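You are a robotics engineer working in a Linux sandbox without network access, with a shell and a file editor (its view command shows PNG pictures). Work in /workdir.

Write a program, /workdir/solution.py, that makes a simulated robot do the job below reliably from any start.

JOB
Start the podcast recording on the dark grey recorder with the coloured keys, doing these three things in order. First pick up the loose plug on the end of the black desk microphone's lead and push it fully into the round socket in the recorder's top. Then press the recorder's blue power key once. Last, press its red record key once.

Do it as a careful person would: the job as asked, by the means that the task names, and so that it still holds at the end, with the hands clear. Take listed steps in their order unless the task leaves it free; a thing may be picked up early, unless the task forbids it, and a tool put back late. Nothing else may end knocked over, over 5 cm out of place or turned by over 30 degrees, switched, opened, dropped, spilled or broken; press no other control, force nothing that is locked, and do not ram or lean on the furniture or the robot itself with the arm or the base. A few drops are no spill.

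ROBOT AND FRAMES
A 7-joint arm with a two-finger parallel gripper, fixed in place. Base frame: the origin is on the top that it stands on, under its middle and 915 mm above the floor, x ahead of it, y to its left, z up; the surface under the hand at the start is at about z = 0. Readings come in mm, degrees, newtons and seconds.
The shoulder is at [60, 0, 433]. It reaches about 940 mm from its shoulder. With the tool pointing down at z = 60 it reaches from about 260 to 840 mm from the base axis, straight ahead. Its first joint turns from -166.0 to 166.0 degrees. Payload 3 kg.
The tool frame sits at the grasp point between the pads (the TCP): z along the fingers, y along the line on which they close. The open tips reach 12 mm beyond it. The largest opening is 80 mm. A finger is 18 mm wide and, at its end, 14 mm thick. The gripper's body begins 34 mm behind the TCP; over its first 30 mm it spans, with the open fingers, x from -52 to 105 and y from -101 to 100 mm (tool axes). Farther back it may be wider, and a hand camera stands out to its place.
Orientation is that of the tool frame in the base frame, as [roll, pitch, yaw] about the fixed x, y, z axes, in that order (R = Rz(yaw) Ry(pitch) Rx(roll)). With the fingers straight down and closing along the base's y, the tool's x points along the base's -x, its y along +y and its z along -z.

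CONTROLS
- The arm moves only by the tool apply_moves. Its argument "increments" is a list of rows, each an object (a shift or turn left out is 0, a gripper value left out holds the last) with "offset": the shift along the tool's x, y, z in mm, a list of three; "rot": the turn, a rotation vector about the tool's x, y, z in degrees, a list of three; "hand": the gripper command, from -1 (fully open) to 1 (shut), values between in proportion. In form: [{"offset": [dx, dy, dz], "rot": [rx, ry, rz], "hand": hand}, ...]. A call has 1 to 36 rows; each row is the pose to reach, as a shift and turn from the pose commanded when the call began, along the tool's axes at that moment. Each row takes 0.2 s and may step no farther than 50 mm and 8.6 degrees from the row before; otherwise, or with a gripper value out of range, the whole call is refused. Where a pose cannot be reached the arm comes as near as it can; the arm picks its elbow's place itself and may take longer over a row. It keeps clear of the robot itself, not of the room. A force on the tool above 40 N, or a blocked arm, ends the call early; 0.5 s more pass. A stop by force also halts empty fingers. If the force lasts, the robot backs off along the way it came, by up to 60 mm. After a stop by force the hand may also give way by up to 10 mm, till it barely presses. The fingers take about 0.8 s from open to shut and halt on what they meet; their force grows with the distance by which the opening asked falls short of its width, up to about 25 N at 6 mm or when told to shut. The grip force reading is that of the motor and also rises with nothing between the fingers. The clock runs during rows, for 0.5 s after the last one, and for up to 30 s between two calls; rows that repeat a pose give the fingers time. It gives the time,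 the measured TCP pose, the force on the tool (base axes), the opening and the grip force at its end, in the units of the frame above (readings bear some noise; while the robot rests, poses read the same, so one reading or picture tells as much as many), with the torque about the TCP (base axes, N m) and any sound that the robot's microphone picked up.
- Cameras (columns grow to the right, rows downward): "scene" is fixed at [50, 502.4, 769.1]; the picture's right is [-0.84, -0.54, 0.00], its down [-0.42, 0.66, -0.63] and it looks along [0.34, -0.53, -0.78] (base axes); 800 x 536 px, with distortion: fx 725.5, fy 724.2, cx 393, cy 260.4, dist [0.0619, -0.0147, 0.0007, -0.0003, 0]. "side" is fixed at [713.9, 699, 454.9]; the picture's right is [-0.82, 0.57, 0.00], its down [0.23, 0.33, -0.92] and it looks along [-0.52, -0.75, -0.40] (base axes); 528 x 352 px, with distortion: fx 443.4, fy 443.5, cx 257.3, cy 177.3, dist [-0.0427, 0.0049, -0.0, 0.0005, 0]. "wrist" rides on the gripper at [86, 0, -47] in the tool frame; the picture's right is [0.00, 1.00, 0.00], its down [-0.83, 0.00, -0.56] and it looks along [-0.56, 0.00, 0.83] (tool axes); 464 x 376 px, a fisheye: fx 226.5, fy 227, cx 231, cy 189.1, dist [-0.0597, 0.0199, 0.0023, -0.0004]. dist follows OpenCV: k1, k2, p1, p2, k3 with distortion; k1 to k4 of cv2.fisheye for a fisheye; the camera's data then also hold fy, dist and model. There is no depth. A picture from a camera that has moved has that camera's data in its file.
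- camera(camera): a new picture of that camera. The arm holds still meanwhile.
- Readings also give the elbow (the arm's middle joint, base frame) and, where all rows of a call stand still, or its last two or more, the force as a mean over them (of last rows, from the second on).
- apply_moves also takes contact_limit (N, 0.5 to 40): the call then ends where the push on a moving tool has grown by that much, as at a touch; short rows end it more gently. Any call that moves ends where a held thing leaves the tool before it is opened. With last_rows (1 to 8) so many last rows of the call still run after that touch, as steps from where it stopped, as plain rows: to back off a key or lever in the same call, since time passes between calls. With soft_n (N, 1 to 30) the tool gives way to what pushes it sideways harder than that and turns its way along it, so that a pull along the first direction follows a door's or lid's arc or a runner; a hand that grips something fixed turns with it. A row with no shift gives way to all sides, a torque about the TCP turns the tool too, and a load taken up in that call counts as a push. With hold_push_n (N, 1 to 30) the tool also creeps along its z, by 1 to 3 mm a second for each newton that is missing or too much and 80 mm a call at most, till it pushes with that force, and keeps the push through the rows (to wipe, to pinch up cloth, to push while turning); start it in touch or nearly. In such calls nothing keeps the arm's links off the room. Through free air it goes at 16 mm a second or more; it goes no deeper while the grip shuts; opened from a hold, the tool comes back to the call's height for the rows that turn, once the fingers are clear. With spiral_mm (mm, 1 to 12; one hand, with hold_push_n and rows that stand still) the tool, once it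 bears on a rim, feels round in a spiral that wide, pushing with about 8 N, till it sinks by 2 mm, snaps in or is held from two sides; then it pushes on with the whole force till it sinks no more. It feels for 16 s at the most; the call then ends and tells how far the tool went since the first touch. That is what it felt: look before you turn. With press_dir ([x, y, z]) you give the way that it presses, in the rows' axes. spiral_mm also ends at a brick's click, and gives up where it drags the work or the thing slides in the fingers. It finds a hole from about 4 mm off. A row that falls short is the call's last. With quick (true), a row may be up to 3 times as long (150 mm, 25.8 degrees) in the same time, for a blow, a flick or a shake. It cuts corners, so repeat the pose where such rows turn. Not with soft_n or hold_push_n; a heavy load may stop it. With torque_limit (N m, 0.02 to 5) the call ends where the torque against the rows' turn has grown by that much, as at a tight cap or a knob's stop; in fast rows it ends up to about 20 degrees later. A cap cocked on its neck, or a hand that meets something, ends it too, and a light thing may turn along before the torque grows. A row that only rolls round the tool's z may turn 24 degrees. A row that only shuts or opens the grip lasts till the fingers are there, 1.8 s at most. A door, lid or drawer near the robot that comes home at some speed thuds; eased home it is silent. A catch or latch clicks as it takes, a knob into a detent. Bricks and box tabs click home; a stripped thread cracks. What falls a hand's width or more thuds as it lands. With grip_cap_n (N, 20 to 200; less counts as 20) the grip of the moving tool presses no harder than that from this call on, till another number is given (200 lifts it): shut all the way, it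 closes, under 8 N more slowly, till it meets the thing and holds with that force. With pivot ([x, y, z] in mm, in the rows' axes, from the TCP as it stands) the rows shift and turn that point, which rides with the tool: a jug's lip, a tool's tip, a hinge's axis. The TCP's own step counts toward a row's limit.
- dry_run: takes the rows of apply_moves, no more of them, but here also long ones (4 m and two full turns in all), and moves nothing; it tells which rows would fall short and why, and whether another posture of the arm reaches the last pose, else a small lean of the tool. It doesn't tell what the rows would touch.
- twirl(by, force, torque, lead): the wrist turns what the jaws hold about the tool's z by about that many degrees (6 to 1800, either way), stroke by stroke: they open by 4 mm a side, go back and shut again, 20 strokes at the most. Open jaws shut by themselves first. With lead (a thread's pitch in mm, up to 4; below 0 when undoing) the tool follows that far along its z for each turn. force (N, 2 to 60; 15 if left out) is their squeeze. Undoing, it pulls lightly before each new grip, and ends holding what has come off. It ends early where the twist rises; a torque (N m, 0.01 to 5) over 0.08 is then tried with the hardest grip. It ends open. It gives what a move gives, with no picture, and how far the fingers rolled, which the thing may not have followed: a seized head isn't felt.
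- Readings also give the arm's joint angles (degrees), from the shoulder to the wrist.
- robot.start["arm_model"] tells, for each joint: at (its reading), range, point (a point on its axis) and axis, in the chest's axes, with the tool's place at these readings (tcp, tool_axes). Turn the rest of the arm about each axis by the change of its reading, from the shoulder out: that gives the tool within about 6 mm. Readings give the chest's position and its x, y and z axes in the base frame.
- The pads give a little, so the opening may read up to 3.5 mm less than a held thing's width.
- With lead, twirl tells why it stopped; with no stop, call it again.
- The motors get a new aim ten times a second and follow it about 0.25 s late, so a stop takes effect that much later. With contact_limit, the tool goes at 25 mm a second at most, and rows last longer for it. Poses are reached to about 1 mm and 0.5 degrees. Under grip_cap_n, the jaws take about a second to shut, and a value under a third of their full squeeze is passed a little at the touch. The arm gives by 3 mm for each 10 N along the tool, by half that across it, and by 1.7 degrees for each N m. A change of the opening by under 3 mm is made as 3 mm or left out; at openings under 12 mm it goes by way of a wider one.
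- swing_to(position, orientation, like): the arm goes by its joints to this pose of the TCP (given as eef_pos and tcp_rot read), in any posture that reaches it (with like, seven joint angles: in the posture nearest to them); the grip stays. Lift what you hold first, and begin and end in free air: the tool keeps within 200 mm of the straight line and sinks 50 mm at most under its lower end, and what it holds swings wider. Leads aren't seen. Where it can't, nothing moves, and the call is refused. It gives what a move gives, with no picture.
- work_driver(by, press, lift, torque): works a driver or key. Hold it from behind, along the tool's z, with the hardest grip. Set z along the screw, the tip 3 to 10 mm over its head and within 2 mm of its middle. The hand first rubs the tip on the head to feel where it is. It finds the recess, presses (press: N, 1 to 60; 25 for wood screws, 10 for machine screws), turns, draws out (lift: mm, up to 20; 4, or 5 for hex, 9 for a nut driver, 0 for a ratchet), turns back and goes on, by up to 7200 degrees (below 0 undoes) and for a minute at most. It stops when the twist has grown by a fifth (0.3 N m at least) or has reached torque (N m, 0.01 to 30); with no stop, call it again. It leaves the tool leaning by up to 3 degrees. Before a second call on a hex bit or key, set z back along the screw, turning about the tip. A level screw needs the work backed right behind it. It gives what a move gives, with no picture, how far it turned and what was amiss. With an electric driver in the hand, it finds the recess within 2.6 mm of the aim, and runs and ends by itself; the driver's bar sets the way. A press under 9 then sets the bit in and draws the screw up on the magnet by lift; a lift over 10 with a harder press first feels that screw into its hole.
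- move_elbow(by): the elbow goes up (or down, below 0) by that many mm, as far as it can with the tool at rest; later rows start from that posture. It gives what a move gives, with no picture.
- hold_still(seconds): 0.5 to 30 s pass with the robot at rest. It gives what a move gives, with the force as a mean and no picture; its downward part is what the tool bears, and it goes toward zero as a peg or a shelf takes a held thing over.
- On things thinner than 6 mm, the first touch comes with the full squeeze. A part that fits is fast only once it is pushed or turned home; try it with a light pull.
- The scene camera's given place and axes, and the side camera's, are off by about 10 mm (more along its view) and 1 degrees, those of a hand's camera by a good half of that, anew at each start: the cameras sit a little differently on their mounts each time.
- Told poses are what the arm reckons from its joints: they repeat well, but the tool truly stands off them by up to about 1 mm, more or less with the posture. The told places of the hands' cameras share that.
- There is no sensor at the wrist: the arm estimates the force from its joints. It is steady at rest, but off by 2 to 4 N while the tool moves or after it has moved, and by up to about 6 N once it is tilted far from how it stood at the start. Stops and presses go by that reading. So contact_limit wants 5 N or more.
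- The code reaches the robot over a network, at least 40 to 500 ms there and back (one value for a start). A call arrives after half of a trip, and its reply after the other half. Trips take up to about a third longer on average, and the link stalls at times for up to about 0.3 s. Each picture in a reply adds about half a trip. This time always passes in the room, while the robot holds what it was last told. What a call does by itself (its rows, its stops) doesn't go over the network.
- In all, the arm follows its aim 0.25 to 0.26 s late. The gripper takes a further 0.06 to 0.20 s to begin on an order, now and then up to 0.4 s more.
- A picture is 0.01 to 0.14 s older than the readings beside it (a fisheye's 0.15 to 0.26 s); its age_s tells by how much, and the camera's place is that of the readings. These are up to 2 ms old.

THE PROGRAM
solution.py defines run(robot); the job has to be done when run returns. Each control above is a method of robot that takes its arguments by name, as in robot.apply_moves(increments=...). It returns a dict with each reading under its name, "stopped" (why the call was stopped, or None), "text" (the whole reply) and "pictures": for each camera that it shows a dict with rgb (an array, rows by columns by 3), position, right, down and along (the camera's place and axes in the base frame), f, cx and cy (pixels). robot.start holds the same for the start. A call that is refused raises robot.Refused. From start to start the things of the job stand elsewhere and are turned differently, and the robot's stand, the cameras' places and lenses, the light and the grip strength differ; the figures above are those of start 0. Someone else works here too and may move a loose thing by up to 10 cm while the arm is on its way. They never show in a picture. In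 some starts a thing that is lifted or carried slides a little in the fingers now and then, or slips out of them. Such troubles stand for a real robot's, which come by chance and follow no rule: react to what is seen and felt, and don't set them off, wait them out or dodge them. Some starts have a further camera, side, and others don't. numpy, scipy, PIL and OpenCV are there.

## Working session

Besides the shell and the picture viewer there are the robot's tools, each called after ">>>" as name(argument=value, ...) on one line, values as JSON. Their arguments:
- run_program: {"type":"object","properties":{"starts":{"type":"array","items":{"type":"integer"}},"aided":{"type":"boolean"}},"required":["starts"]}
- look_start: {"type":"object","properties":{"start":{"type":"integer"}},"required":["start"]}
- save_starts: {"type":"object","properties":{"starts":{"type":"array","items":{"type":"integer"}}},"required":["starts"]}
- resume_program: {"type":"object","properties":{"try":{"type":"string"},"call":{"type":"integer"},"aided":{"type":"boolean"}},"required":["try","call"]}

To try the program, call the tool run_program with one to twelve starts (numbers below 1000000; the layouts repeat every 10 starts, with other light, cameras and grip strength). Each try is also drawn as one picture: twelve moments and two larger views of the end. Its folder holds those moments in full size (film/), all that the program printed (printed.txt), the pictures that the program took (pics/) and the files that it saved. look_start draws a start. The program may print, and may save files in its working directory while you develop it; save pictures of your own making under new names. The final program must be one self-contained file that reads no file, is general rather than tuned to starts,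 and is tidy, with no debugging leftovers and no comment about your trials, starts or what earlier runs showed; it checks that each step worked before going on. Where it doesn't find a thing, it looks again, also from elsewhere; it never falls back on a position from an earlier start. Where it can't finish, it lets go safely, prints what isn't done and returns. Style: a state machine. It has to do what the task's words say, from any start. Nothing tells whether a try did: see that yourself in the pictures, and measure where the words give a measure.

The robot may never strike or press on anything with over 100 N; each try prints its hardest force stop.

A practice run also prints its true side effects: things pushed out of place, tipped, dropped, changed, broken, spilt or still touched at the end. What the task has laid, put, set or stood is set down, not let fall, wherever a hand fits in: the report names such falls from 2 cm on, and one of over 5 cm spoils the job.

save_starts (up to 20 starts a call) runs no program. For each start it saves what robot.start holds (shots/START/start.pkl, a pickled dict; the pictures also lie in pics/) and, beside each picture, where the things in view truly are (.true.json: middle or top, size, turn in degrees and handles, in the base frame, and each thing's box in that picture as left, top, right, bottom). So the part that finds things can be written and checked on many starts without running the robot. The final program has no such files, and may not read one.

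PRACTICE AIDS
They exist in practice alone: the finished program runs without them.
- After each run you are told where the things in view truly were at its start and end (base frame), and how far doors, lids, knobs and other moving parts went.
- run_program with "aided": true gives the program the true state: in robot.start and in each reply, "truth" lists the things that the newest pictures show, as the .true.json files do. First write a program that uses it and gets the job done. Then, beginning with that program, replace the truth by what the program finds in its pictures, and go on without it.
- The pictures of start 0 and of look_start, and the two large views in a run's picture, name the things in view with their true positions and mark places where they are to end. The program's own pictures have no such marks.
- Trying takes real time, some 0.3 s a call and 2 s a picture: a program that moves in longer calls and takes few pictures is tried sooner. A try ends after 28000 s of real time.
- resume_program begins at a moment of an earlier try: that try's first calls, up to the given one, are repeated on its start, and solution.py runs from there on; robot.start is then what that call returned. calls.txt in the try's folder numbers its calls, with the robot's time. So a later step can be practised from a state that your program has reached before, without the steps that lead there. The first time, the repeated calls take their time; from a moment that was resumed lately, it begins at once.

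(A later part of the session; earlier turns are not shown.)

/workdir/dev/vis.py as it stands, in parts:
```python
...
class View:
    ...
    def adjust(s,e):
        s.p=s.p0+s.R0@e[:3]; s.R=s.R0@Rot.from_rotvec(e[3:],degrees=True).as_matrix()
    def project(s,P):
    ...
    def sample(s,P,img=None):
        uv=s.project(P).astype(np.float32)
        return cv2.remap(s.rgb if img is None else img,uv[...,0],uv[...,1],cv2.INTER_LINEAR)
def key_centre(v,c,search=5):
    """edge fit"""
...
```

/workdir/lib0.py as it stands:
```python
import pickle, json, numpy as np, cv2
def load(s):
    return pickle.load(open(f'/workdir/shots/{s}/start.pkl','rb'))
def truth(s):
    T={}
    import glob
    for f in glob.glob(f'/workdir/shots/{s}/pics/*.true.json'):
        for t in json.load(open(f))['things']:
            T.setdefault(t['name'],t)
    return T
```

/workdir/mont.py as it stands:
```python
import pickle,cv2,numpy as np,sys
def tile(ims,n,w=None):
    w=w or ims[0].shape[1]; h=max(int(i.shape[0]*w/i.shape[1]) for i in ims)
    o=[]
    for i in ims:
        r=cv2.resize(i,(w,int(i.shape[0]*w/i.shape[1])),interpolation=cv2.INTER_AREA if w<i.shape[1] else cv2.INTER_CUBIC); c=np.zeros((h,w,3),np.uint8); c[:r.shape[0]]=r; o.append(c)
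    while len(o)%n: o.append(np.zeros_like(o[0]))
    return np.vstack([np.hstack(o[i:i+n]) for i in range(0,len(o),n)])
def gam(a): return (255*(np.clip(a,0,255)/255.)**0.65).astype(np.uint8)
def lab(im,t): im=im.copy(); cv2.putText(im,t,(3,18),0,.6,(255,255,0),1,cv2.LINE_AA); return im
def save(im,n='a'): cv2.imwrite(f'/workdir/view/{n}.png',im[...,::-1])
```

View /workdir/view/a.png

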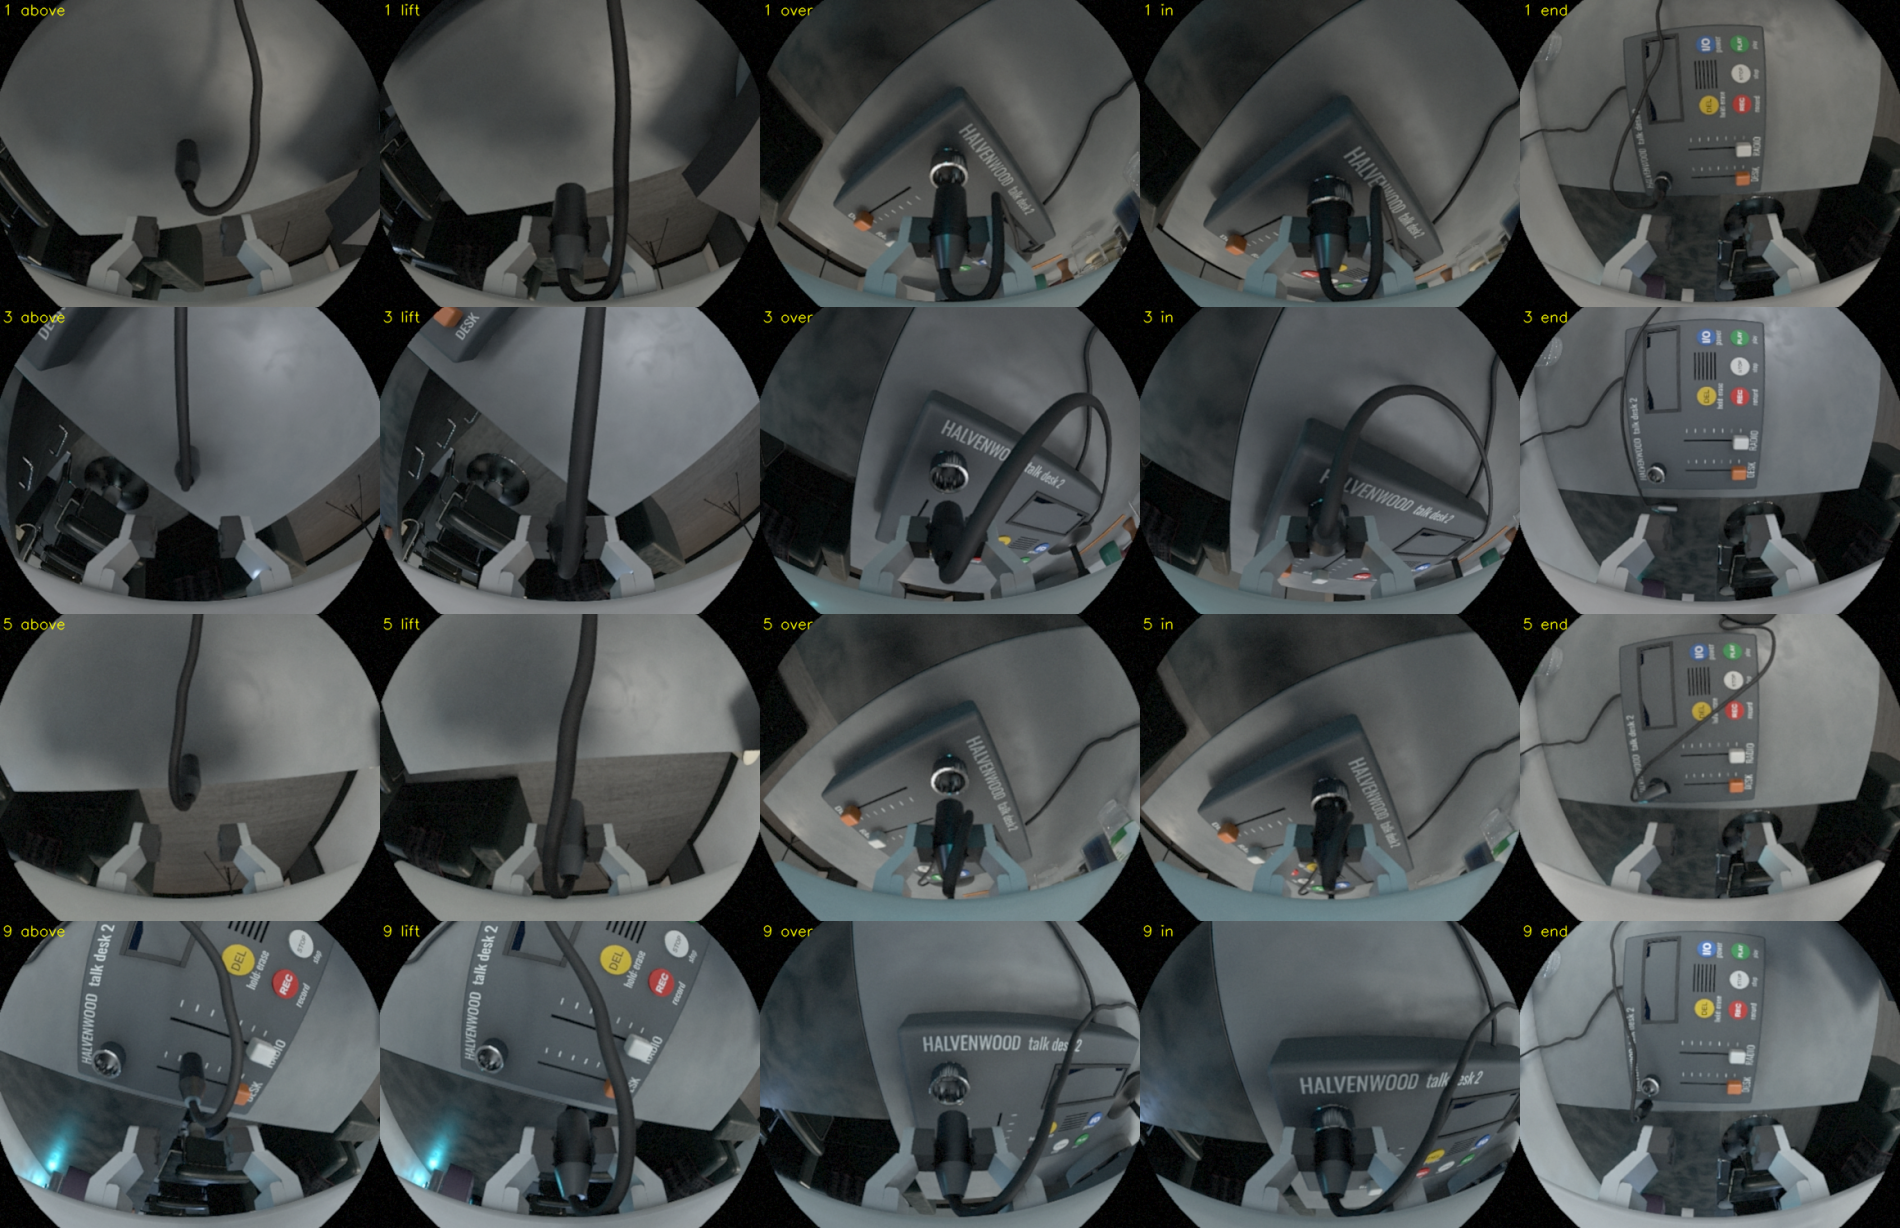

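View /workdir/view/b.png

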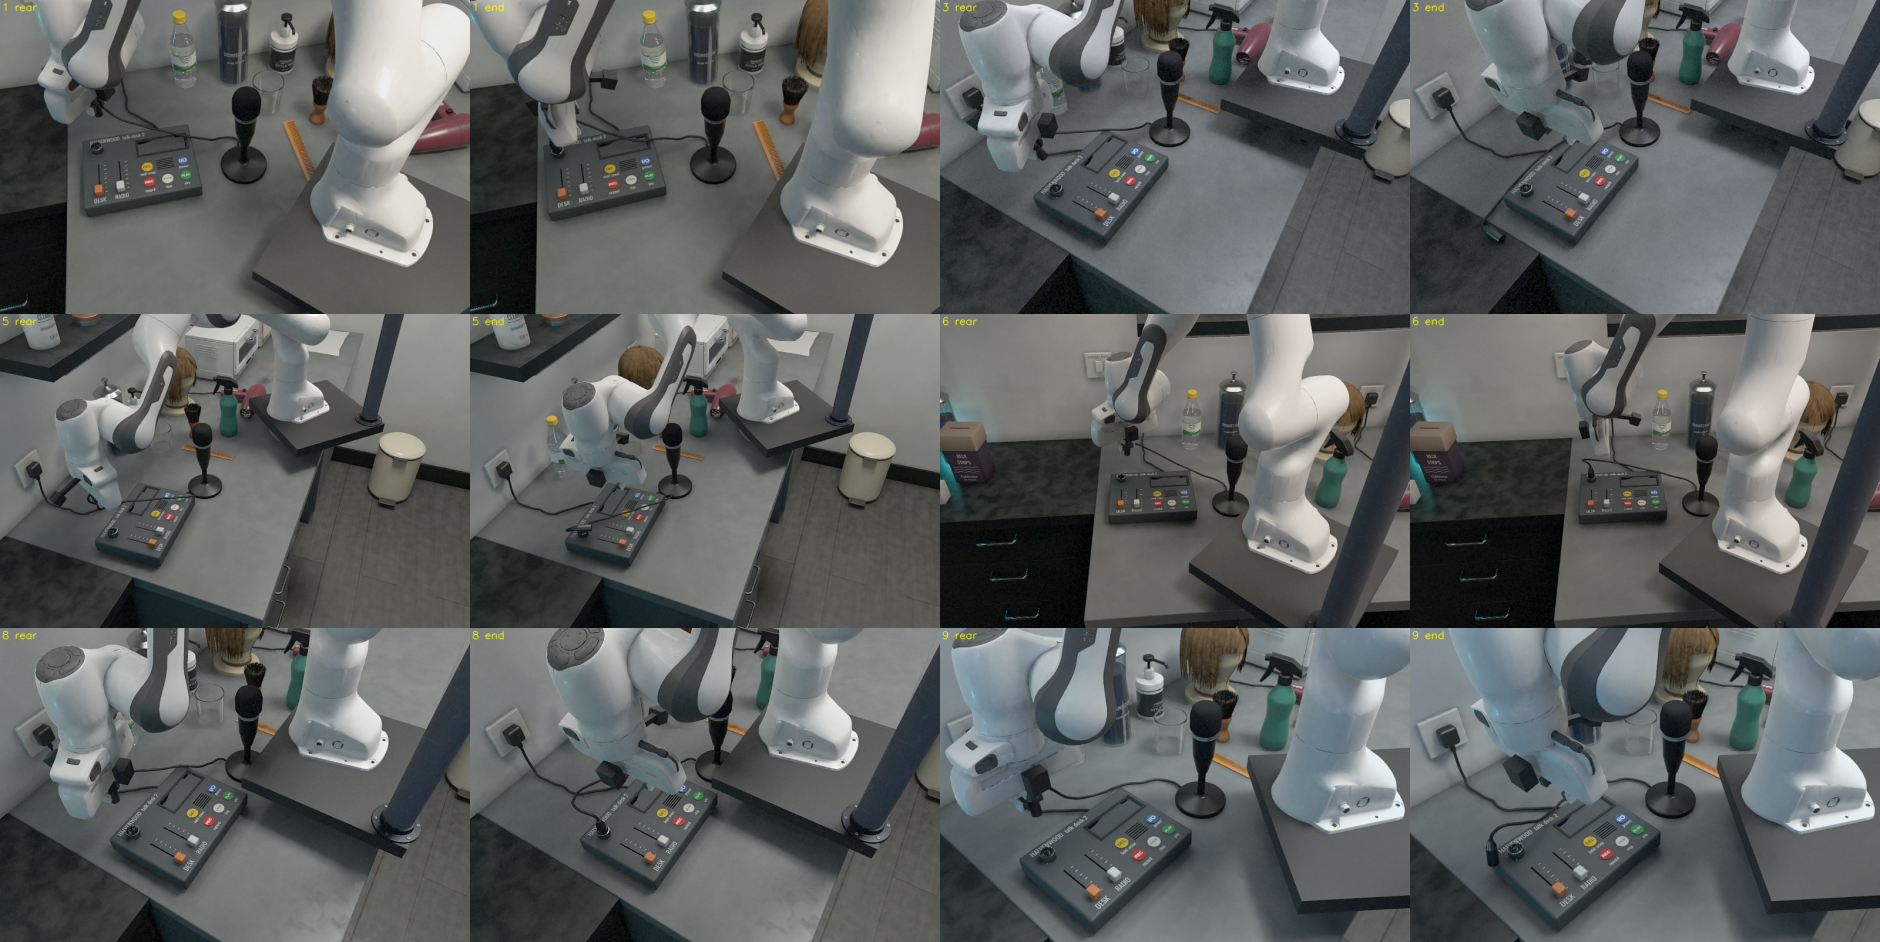

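```bash
cd /workdir
python3 -c "
from mont import *
ims=[]
for s,t,u,v in ((8,'above',231,280),(6,'above',231,280),(6,'over',231,260),(8,'over',231,260),(1,'lift',231,260),(9,'lift',231,260)):
    L=pickle.load(open(f'runs/004_start{s}/log.pkl','rb'))
    l=[l for l in L if l['cam']=='wrist' and l['tag']==t][0]
    im=cv2.getRectSubPix(l['pic']['rgb'],(140,130),(u,v)).astype(float)
    ims.append(lab(gam(im*255/np.percentile(im,99)),f'{s}{t}'))
save(tile(ims,3,560))
"
```

```text
(no output)
```

View /workdir/view/a.png

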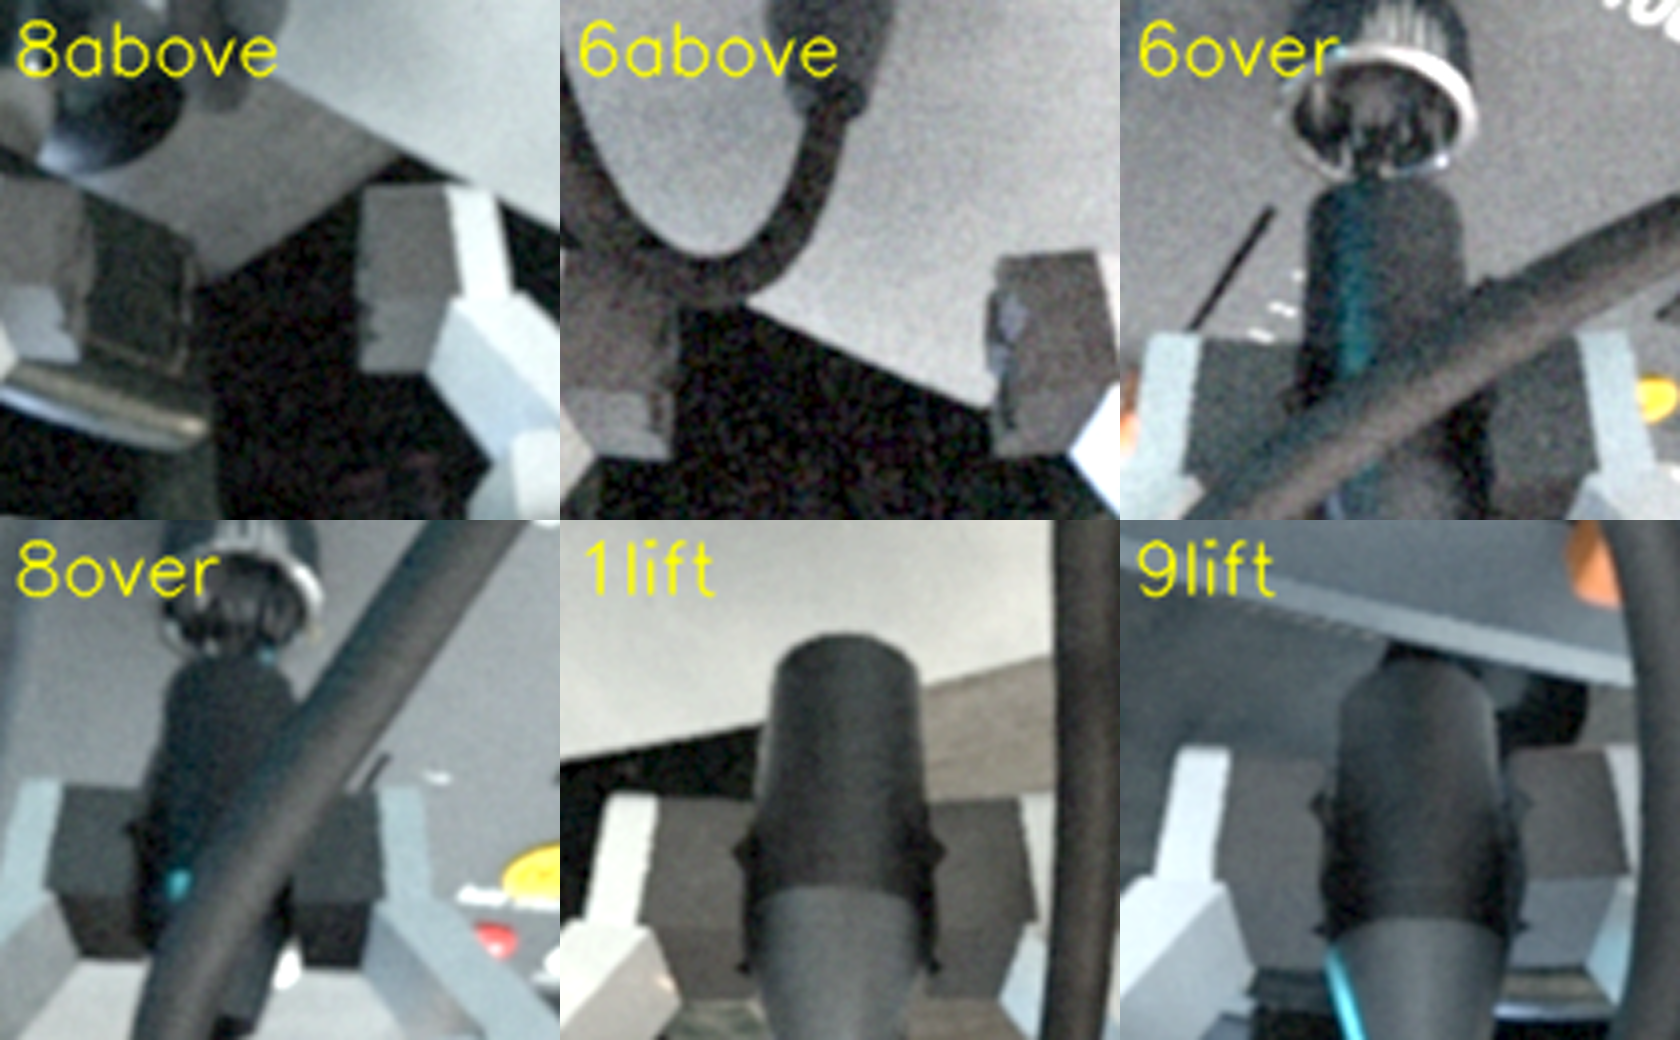

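```bash
cd /workdir; ls runs/004_start9/film runs/004_start5/film; python3 -c "
from mont import *
import glob
f=sorted(glob.glob('runs/004_start9/film/*'))[7:11]
ims=[lab(gam(cv2.imread(x)[100:500,0:400,::-1]),x[-10:]) for x in f]
f=sorted(glob.glob('runs/004_start5/film/*'))[3:7]
ims+=[lab(gam(cv2.imread(x)[130:500,130:500,::-1]),x[-10:]) for x in f]
save(tile(ims,4,450))
"
```

```text
runs/004_start5/film:
00_0s.png
01_4s.png
02_9s.png
03_16s.png
04_24s.png
05_25s.png
06_25s.png
07_46s.png
08_51s.png
09_57s.png
10_57s.png
11_57s.png

runs/004_start9/film:
00_0s.png
01_2s.png
02_2s.png
03_7s.png
04_12s.png
05_17s.png
06_17s.png
07_25s.png
08_33s.png
09_33s.png
10_33s.png
11_34s.png
```

View /workdir/view/a.png

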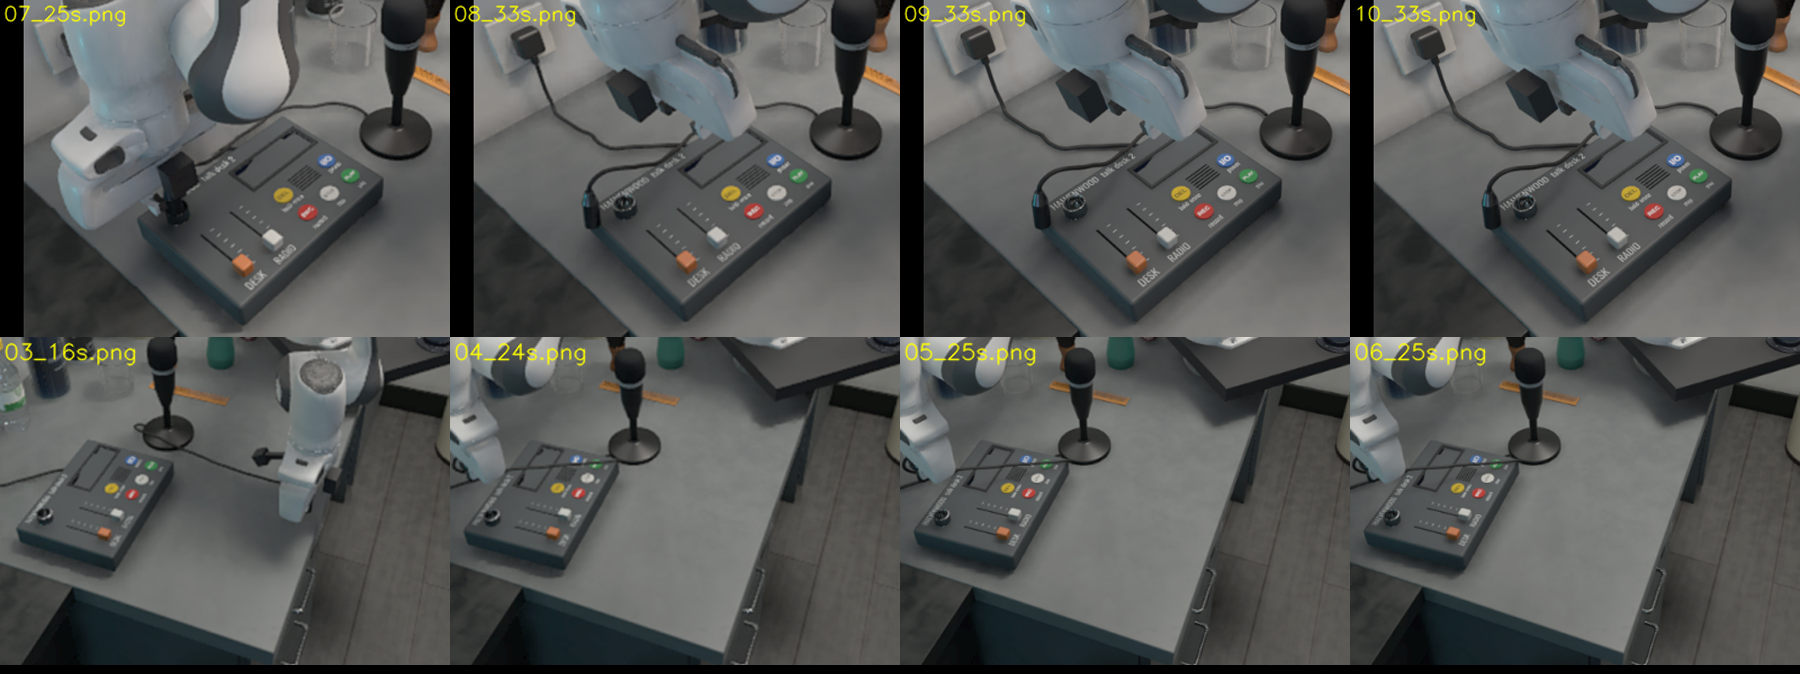

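```bash
cd /workdir
cat > t3.py <<'E'
import pickle,numpy as np
from scipy.spatial.transform import Rotation as Rot
np.set_printoptions(precision=1,suppress=True,linewidth=150)
class Kin:
    def __init__(s,m,chest):
        s.q0=np.array(m['at']); s.pt=np.array(m['point'])+chest; s.ax=np.array(m['axis']); s.ax/=np.linalg.norm(s.ax,axis=1)[:,None]; s.tcp=np.array(m['tcp'])+chest; s.R=np.array(m['tool_axes']).T; s.rng=np.array(m['range'])
    def fk(s,q):
        Rs=Rot.from_rotvec(s.ax*(q-s.q0)[:,None],degrees=True).as_matrix()
        R=np.eye(3);t=np.zeros(3);P=[];A=[]
        for i in range(7):
            P.append(R@s.pt[i]+t);A.append(R@s.ax[i])
            t=t+R@(s.pt[i]-Rs[i]@s.pt[i]);R=R@Rs[i]
        return R@s.tcp+t,R@s.R,np.array(P),np.array(A)
    def ik(s,q,p,R,it=4):
        q=q.copy()
        for _ in range(it):
            p0,R0,P,A=s.fk(q)
            J=np.r_[np.cross(A,p0-P).T/1000,A.T]
            e=np.r_[(p-p0)/1000,Rot.from_matrix(R@R0.T).as_rotvec()]
            q+=np.degrees(J.T@np.linalg.solve(J@J.T+1e-4*np.eye(6),e))
        return q
for st in (1,3,5,8):
    C=pickle.load(open(f'runs/004_start{st}/calls.pkl','rb')); k=Kin(C[0]['arm_model'],np.array(C[0]['chest position']))
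    pose=lambda c:(np.array(c['eef_pos']),Rot.from_euler('xyz',c['tcp_rot'],degrees=True).as_matrix())
    for a,b in zip(C,C[1:]):
        (p0,R0),(p1,R1)=pose(a),pose(b)
        if np.linalg.norm(p1-p0)<100: continue
        q=np.array(a['joint angles']); rv=Rot.from_matrix(R0.T@R1).as_rotvec()
        for t in np.linspace(0,1,20)[1:]: q=k.ik(q,p0+(p1-p0)*t,R0@Rot.from_rotvec(rv*t).as_matrix())
        qb=np.array(b['joint angles'])
        print(st,p1,qb,q-qb,k.fk(qb)[0]-p1)
E
python3 t3.py
```

```text
1 [445.4 163.4 302.6] [ 28.2  -9.9  -5.4 151.4  -1.7  38.6  24.3] [ 1.4 -0.1 -1.4 -0.  -0.3  0.   0.2] [-0.2 -0.4 -0.7]
1 [253.4 249.8 156.5] [ 49.5   5.8   1.6 169.4  -4.1   5.  -62.1] [ 1.4 -0.1 -0.9  0.1  1.2 -0.  -0.9] [ 0.4 -0.5 -0.5]
1 [253.3 249.1 139.4] [ 52.3  10.4  -0.4 168.6  -1.4   1.1 -64. ] [-2.2 -0.   0.6 -0.1 -5.5  0.   3.9] [-0.2  0.  -0.1]
1 [625.4  81.  139.9] [  -9.    34.    15.8  120.6  -19.1   27.7 -165.8] [ 0.5 -0.1 -0.5  0.1  0.6 -0.1 -0.4] [ 0.6 -0.1  0.1]
1 [603.6 130.4 195.5] [  -7.7   25.3   20.2  125.2  -15.6   31.5 -162.7] [ 1.  -0.2 -0.8  0.   0.7 -0.1 -0.5] [ 0.2 -0.6 -0.3]
3 [199.8 530.1 367.9] [ 68.7   4.2   6.6 123.1  -0.6  52.9  75.7] [ 2.1 -0.  -2.2  0.   0.1 -0.  -0.1] [0.  0.1 0.3]
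3 [ 56.1 642.2 156.5] [ 69.4  41.8  22.  104.5 -23.8  38.2 -31.1] [-0.6  0.1  0.7  0.  -0.8  0.1  0.5] [-0.   0.  -0.3]
3 [ 56.5 641.3 139.4] [ 70.5  43.6  20.6 104.  -23.7  36.8 -31. ] [-0.9  0.2  0.9 -0.1 -1.2  0.2  0.6] [-0.2 -0.2 -0.5]
3 [385.1 599.6 139.8] [  34.7   52.7   31.4   92.1  -35.4   45.5 -124.3] [ 0.5 -0.3 -0.8  0.1  0.8 -0.3 -0.5] [-0.6  0.9  0.7]
3 [335.  619.6 199.6] [  34.7   47.7   37.    93.3  -31.2   52.2 -123.2] [ 0.1 -0.1 -0.1  0.1  0.2 -0.1 -0.1] [0.4 0.1 0.3]
5 [586.7 303.6 309.7] [ 47.6  19.1 -18.8 112.9   8.2  49.4  24.4] [ 0.5  0.1 -0.5 -0.   0.3 -0.  -0.2] [ 0.1 -0.4  0.2]
5 [296.5 408.7 154.6] [ 51.3  20.4   7.3 141.5  -8.5  18.6 -63.5] [ 0.4  0.  -0.4  0.   0.4 -0.1 -0.3] [-0.1  0.3  0.3]
5 [296.7 408.6 140. ] [ 51.8  22.9   6.6 141.   -9.4  16.3 -63.3] [-1.   0.   0.8  0.  -1.2  0.1  0.8] [-0.4  1.   0.1]
5 [764.3 222.1 137.6] [   4.8   58.3   17.5   74.6  -19.2   50.1 -172.8] [-0.2  0.   0.1  0.  -0.1 -0.   0.1] [-0.3  1.1  0.1]
5 [744.7 271.6 193.5] [   6.7   52.3   20.4   77.5  -19.9   53.6 -168.4] [ 0.3 -0.1 -0.5  0.1  0.4 -0.1 -0.1] [-0.2  1.1  0.1]
8 [149.8 330.2 340.7] [ 56.7 -30.9  19.7 162.1  13.3  48.1  65. ] [ 1.3  0.2 -1.3 -0.  -1.  -0.2  0.7] [ 0.  -0.5 -0.4]
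8 [ 64.3 461.1 155.2] [ 68.1  20.3  17.9 143.2 -19.6  18.3 -24.8] [-0.7  0.2  0.7 -0.1 -0.5  0.1  0.3] [0.4 0.2 0.4]
8 [ 64.4 460.4 139.9] [ 68.6  23.   16.8 142.5 -22.8  16.6 -22.2] [ 0.4 -0.  -0.3  0.   0.5 -0.1 -0.3] [-0.3 -0.1  0.1]
8 [335.5 399.6 140.1] [  22.9   27.8   27.4  136.7  -35.3   21.8 -117.1] [-0.2  0.1  0.1 -0.  -0.3  0.1  0.2] [-0.1  0.4  0.4]
8 [284.6 419.8 199.5] [  19.    17.9   39.4  141.1  -25.6   27.  -118.3] [ 0.9 -0.2 -0.7  0.1  0.5 -0.2 -0.3] [ 0.8 -0.3  0.3]
```

```bash
cd /workdir; cat > t4.py <<'E'
import pickle,sys; sys.path.insert(0,'dev')
from vis import *
from lib0 import *
from mont import *
C=pickle.load(open('runs/004_start5/calls.pkl','rb'))
for c in C[-4:]: print([l for l in c['text'].split('\n')[9:] if 'chest' not in l], c['stopped'])
def outline(v,foot,prof,im,sc,o):
    a=np.linspace(0,2*np.pi,40)
    for h,r in prof:
        uv=v.project(foot+np.c_[r*np.cos(a),r*np.sin(a),h+0*a])
        cv2.polylines(im,[((uv-o+.5)*sc-.5).round().astype(np.int32)],True,(0,255,255),1)
ims=[]
for s,cam in ((9,'scene'),(14,'scene'),(6,'side')):
    d=load(s);T=truth(s);v=View(d['pictures'][cam])
    pts=[np.array(T[k]['handles'][0]) for k in T if k.endswith(' key')]
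    obs=[(p,key_centre(v,p,8)) for p in pts]
    if s==9: seeds=None
    # brute-force shift using colour of record key
    p=np.array(T['record key']['handles'][0]); g=np.mgrid[-40:41,-40:41].reshape(2,-1).T; G=(p+np.c_[g,0*g[:,0]]).reshape(81,81,3)
    im=v.sample(G); red=cv2.blur(im[...,0]-im[...,1:].max(-1),(19,19)); sh=G.reshape(-1,3)[red.argmax()]-p
    obs=[(p,key_centre(v,p+sh,4)) for p in pts]; obs=[(p,v.project(o[0])) for p,o in obs if o and o[2]>.5]
    def res(e):
        v.adjust(e); return np.r_[np.concatenate([v.project(p)-uv for p,uv in obs])/.3,e[:3]/10,e[3:]]
    e=least_squares(res,np.zeros(6)).x; v.adjust(e); print(s,cam,len(obs),e.round(1))
    foot=np.array(T['desk microphone']['centre'])*[1,1,0]; uv=v.project(foot+[0,0,115]); o=(uv-[70,120]).round(); 
    crop=cv2.getRectSubPix(v.pic['rgb'],(141,241),tuple(o+[70,120])); im=cv2.resize(gam(crop),None,fx=3,fy=3,interpolation=cv2.INTER_CUBIC)
    outline(v,foot,[(0,55),(10,55),(40,8),(80,12),(120,18),(160,24),(190,28),(215,28),(235,12)],im,3,o); ims.append(im)
    if cam=='scene':
        X,Y=np.meshgrid(np.arange(-300,300,1.42),np.arange(512,-512,-1.42)); im=gam(v.sample(np.stack([X,Y,X*0+100],-1)))
        for k in range(-300,300,100): cv2.line(im,(int((k+300)/1.42),0),(int((k+300)/1.42),800),(255,255,0)); cv2.line(im,(0,int((512-k)/1.42)),(800,int((512-k)/1.42)),(255,255,0))
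        ims.append(im)
save(tile(ims,5,380))
E
python3 t4.py
```

```text
['elbow: [370.9, 77.0, 494.9]', "joints allow a turn about the tool's z of: [320.0, -50.0]", 'the tool went since the first touch: [4.5, 1.2, -1.0]'] None
['elbow: [370.9, 77.0, 494.9]', "joints allow a turn about the tool's z of: [320.0, -50.0]"] None
["joints allow a turn about the tool's z of: [320.0, -50.0]"] None
["joints allow a turn about the tool's z of: [160.0, -210.0]"] None
9 scene 5 [-6.5 -7.8 12.9  0.5 -0.1 -0.2]
14 scene 5 [-2.3  3.3 -1.4 -0.2 -0.  -0.9]Traceback (most recent call last):
  File "/workdir/t4.py", line 25, in <module>
    foot=np.array(T['desk microphone']['centre'])*[1,1,0]; uv=v.project(foot+[0,0,115]); o=(uv-[70,120]).round();
                  ~^^^^^^^^^^^^^^^^^^^
KeyError: 'desk microphone'
```

View /workdir/view/a.png

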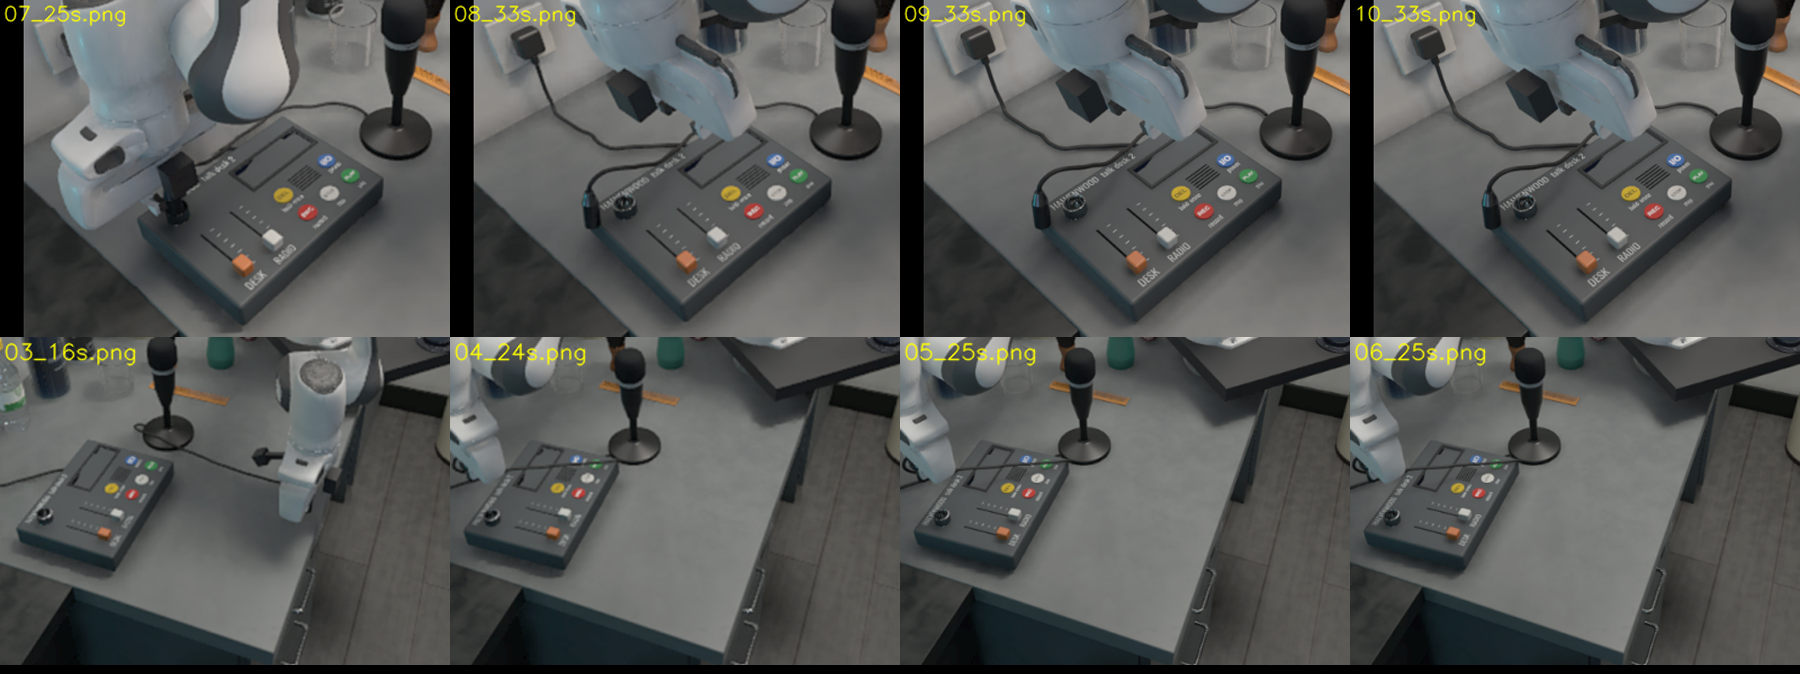

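```bash
cd /workdir; sed -i 's/T=truth(s)/T={**truth(s%10),**truth(s)}/' t4.py; python3 t4.py | tail -3
```

```text
9 scene 5 [-6.5 -7.8 12.9  0.5 -0.1 -0.2]
14 scene 5 [-2.3  3.3 -1.4 -0.2 -0.  -0.9]
6 side 5 [-3.5  6.4 -4.6 -0.2  0.6  0.6]Traceback (most recent call last):
  File "/workdir/t4.py", line 25, in <module>
    foot=np.array(T['desk microphone']['centre'])*[1,1,0]; uv=v.project(foot+[0,0,115]); o=(uv-[70,120]).round();
                  ~^^^^^^^^^^^^^^^^^^^
KeyError: 'desk microphone'
```

View /workdir/view/a.png

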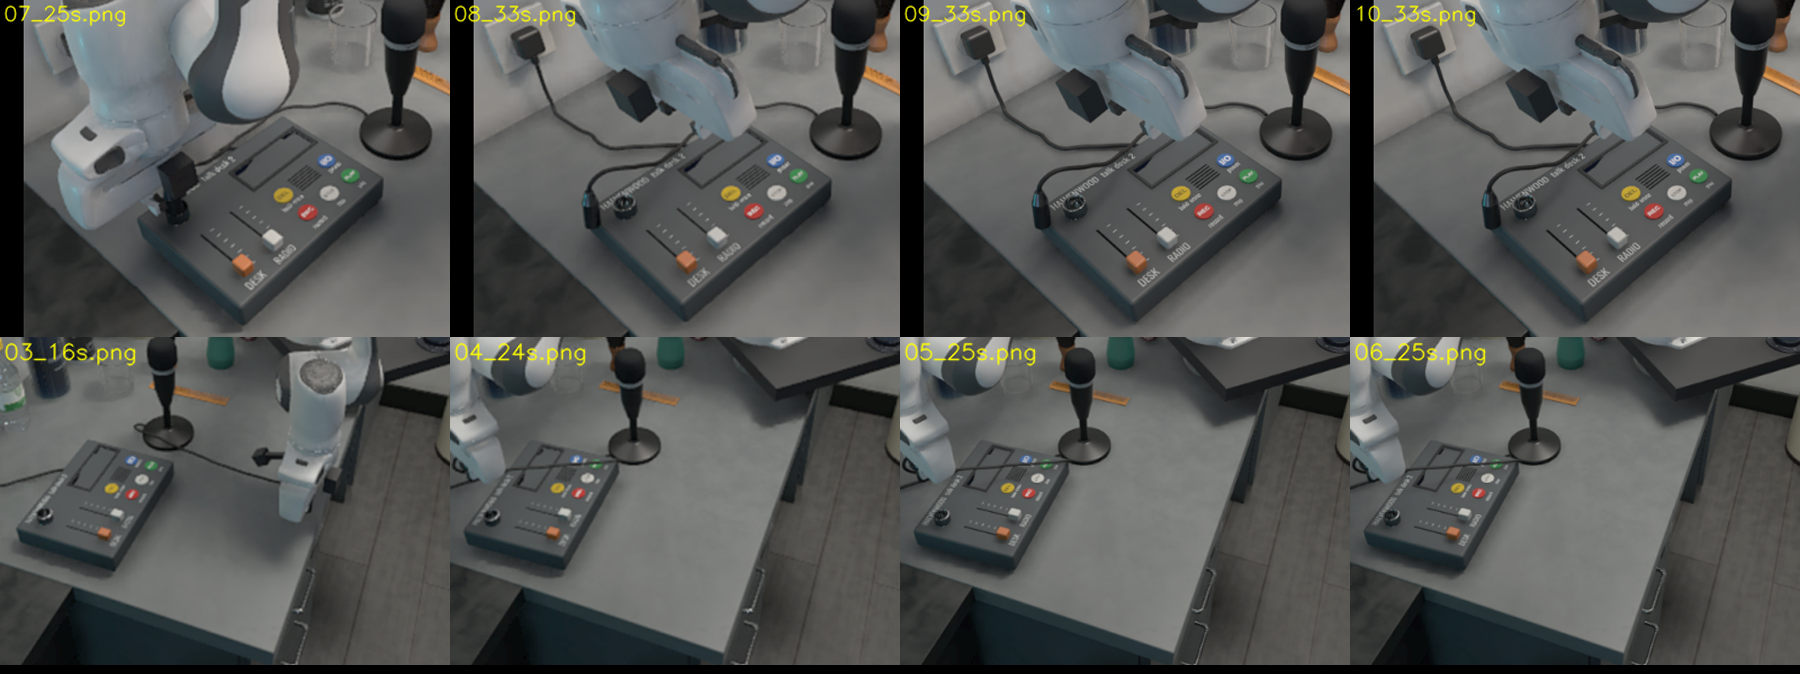

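```bash
cd /workdir; sed -i "s/T\['desk microphone'\]/T['foam windscreen']/" t4.py; python3 t4.py | tail -1 && echo ok
```

```text
6 side 5 [-3.5  6.4 -4.6 -0.2  0.6  0.6]
ok
```

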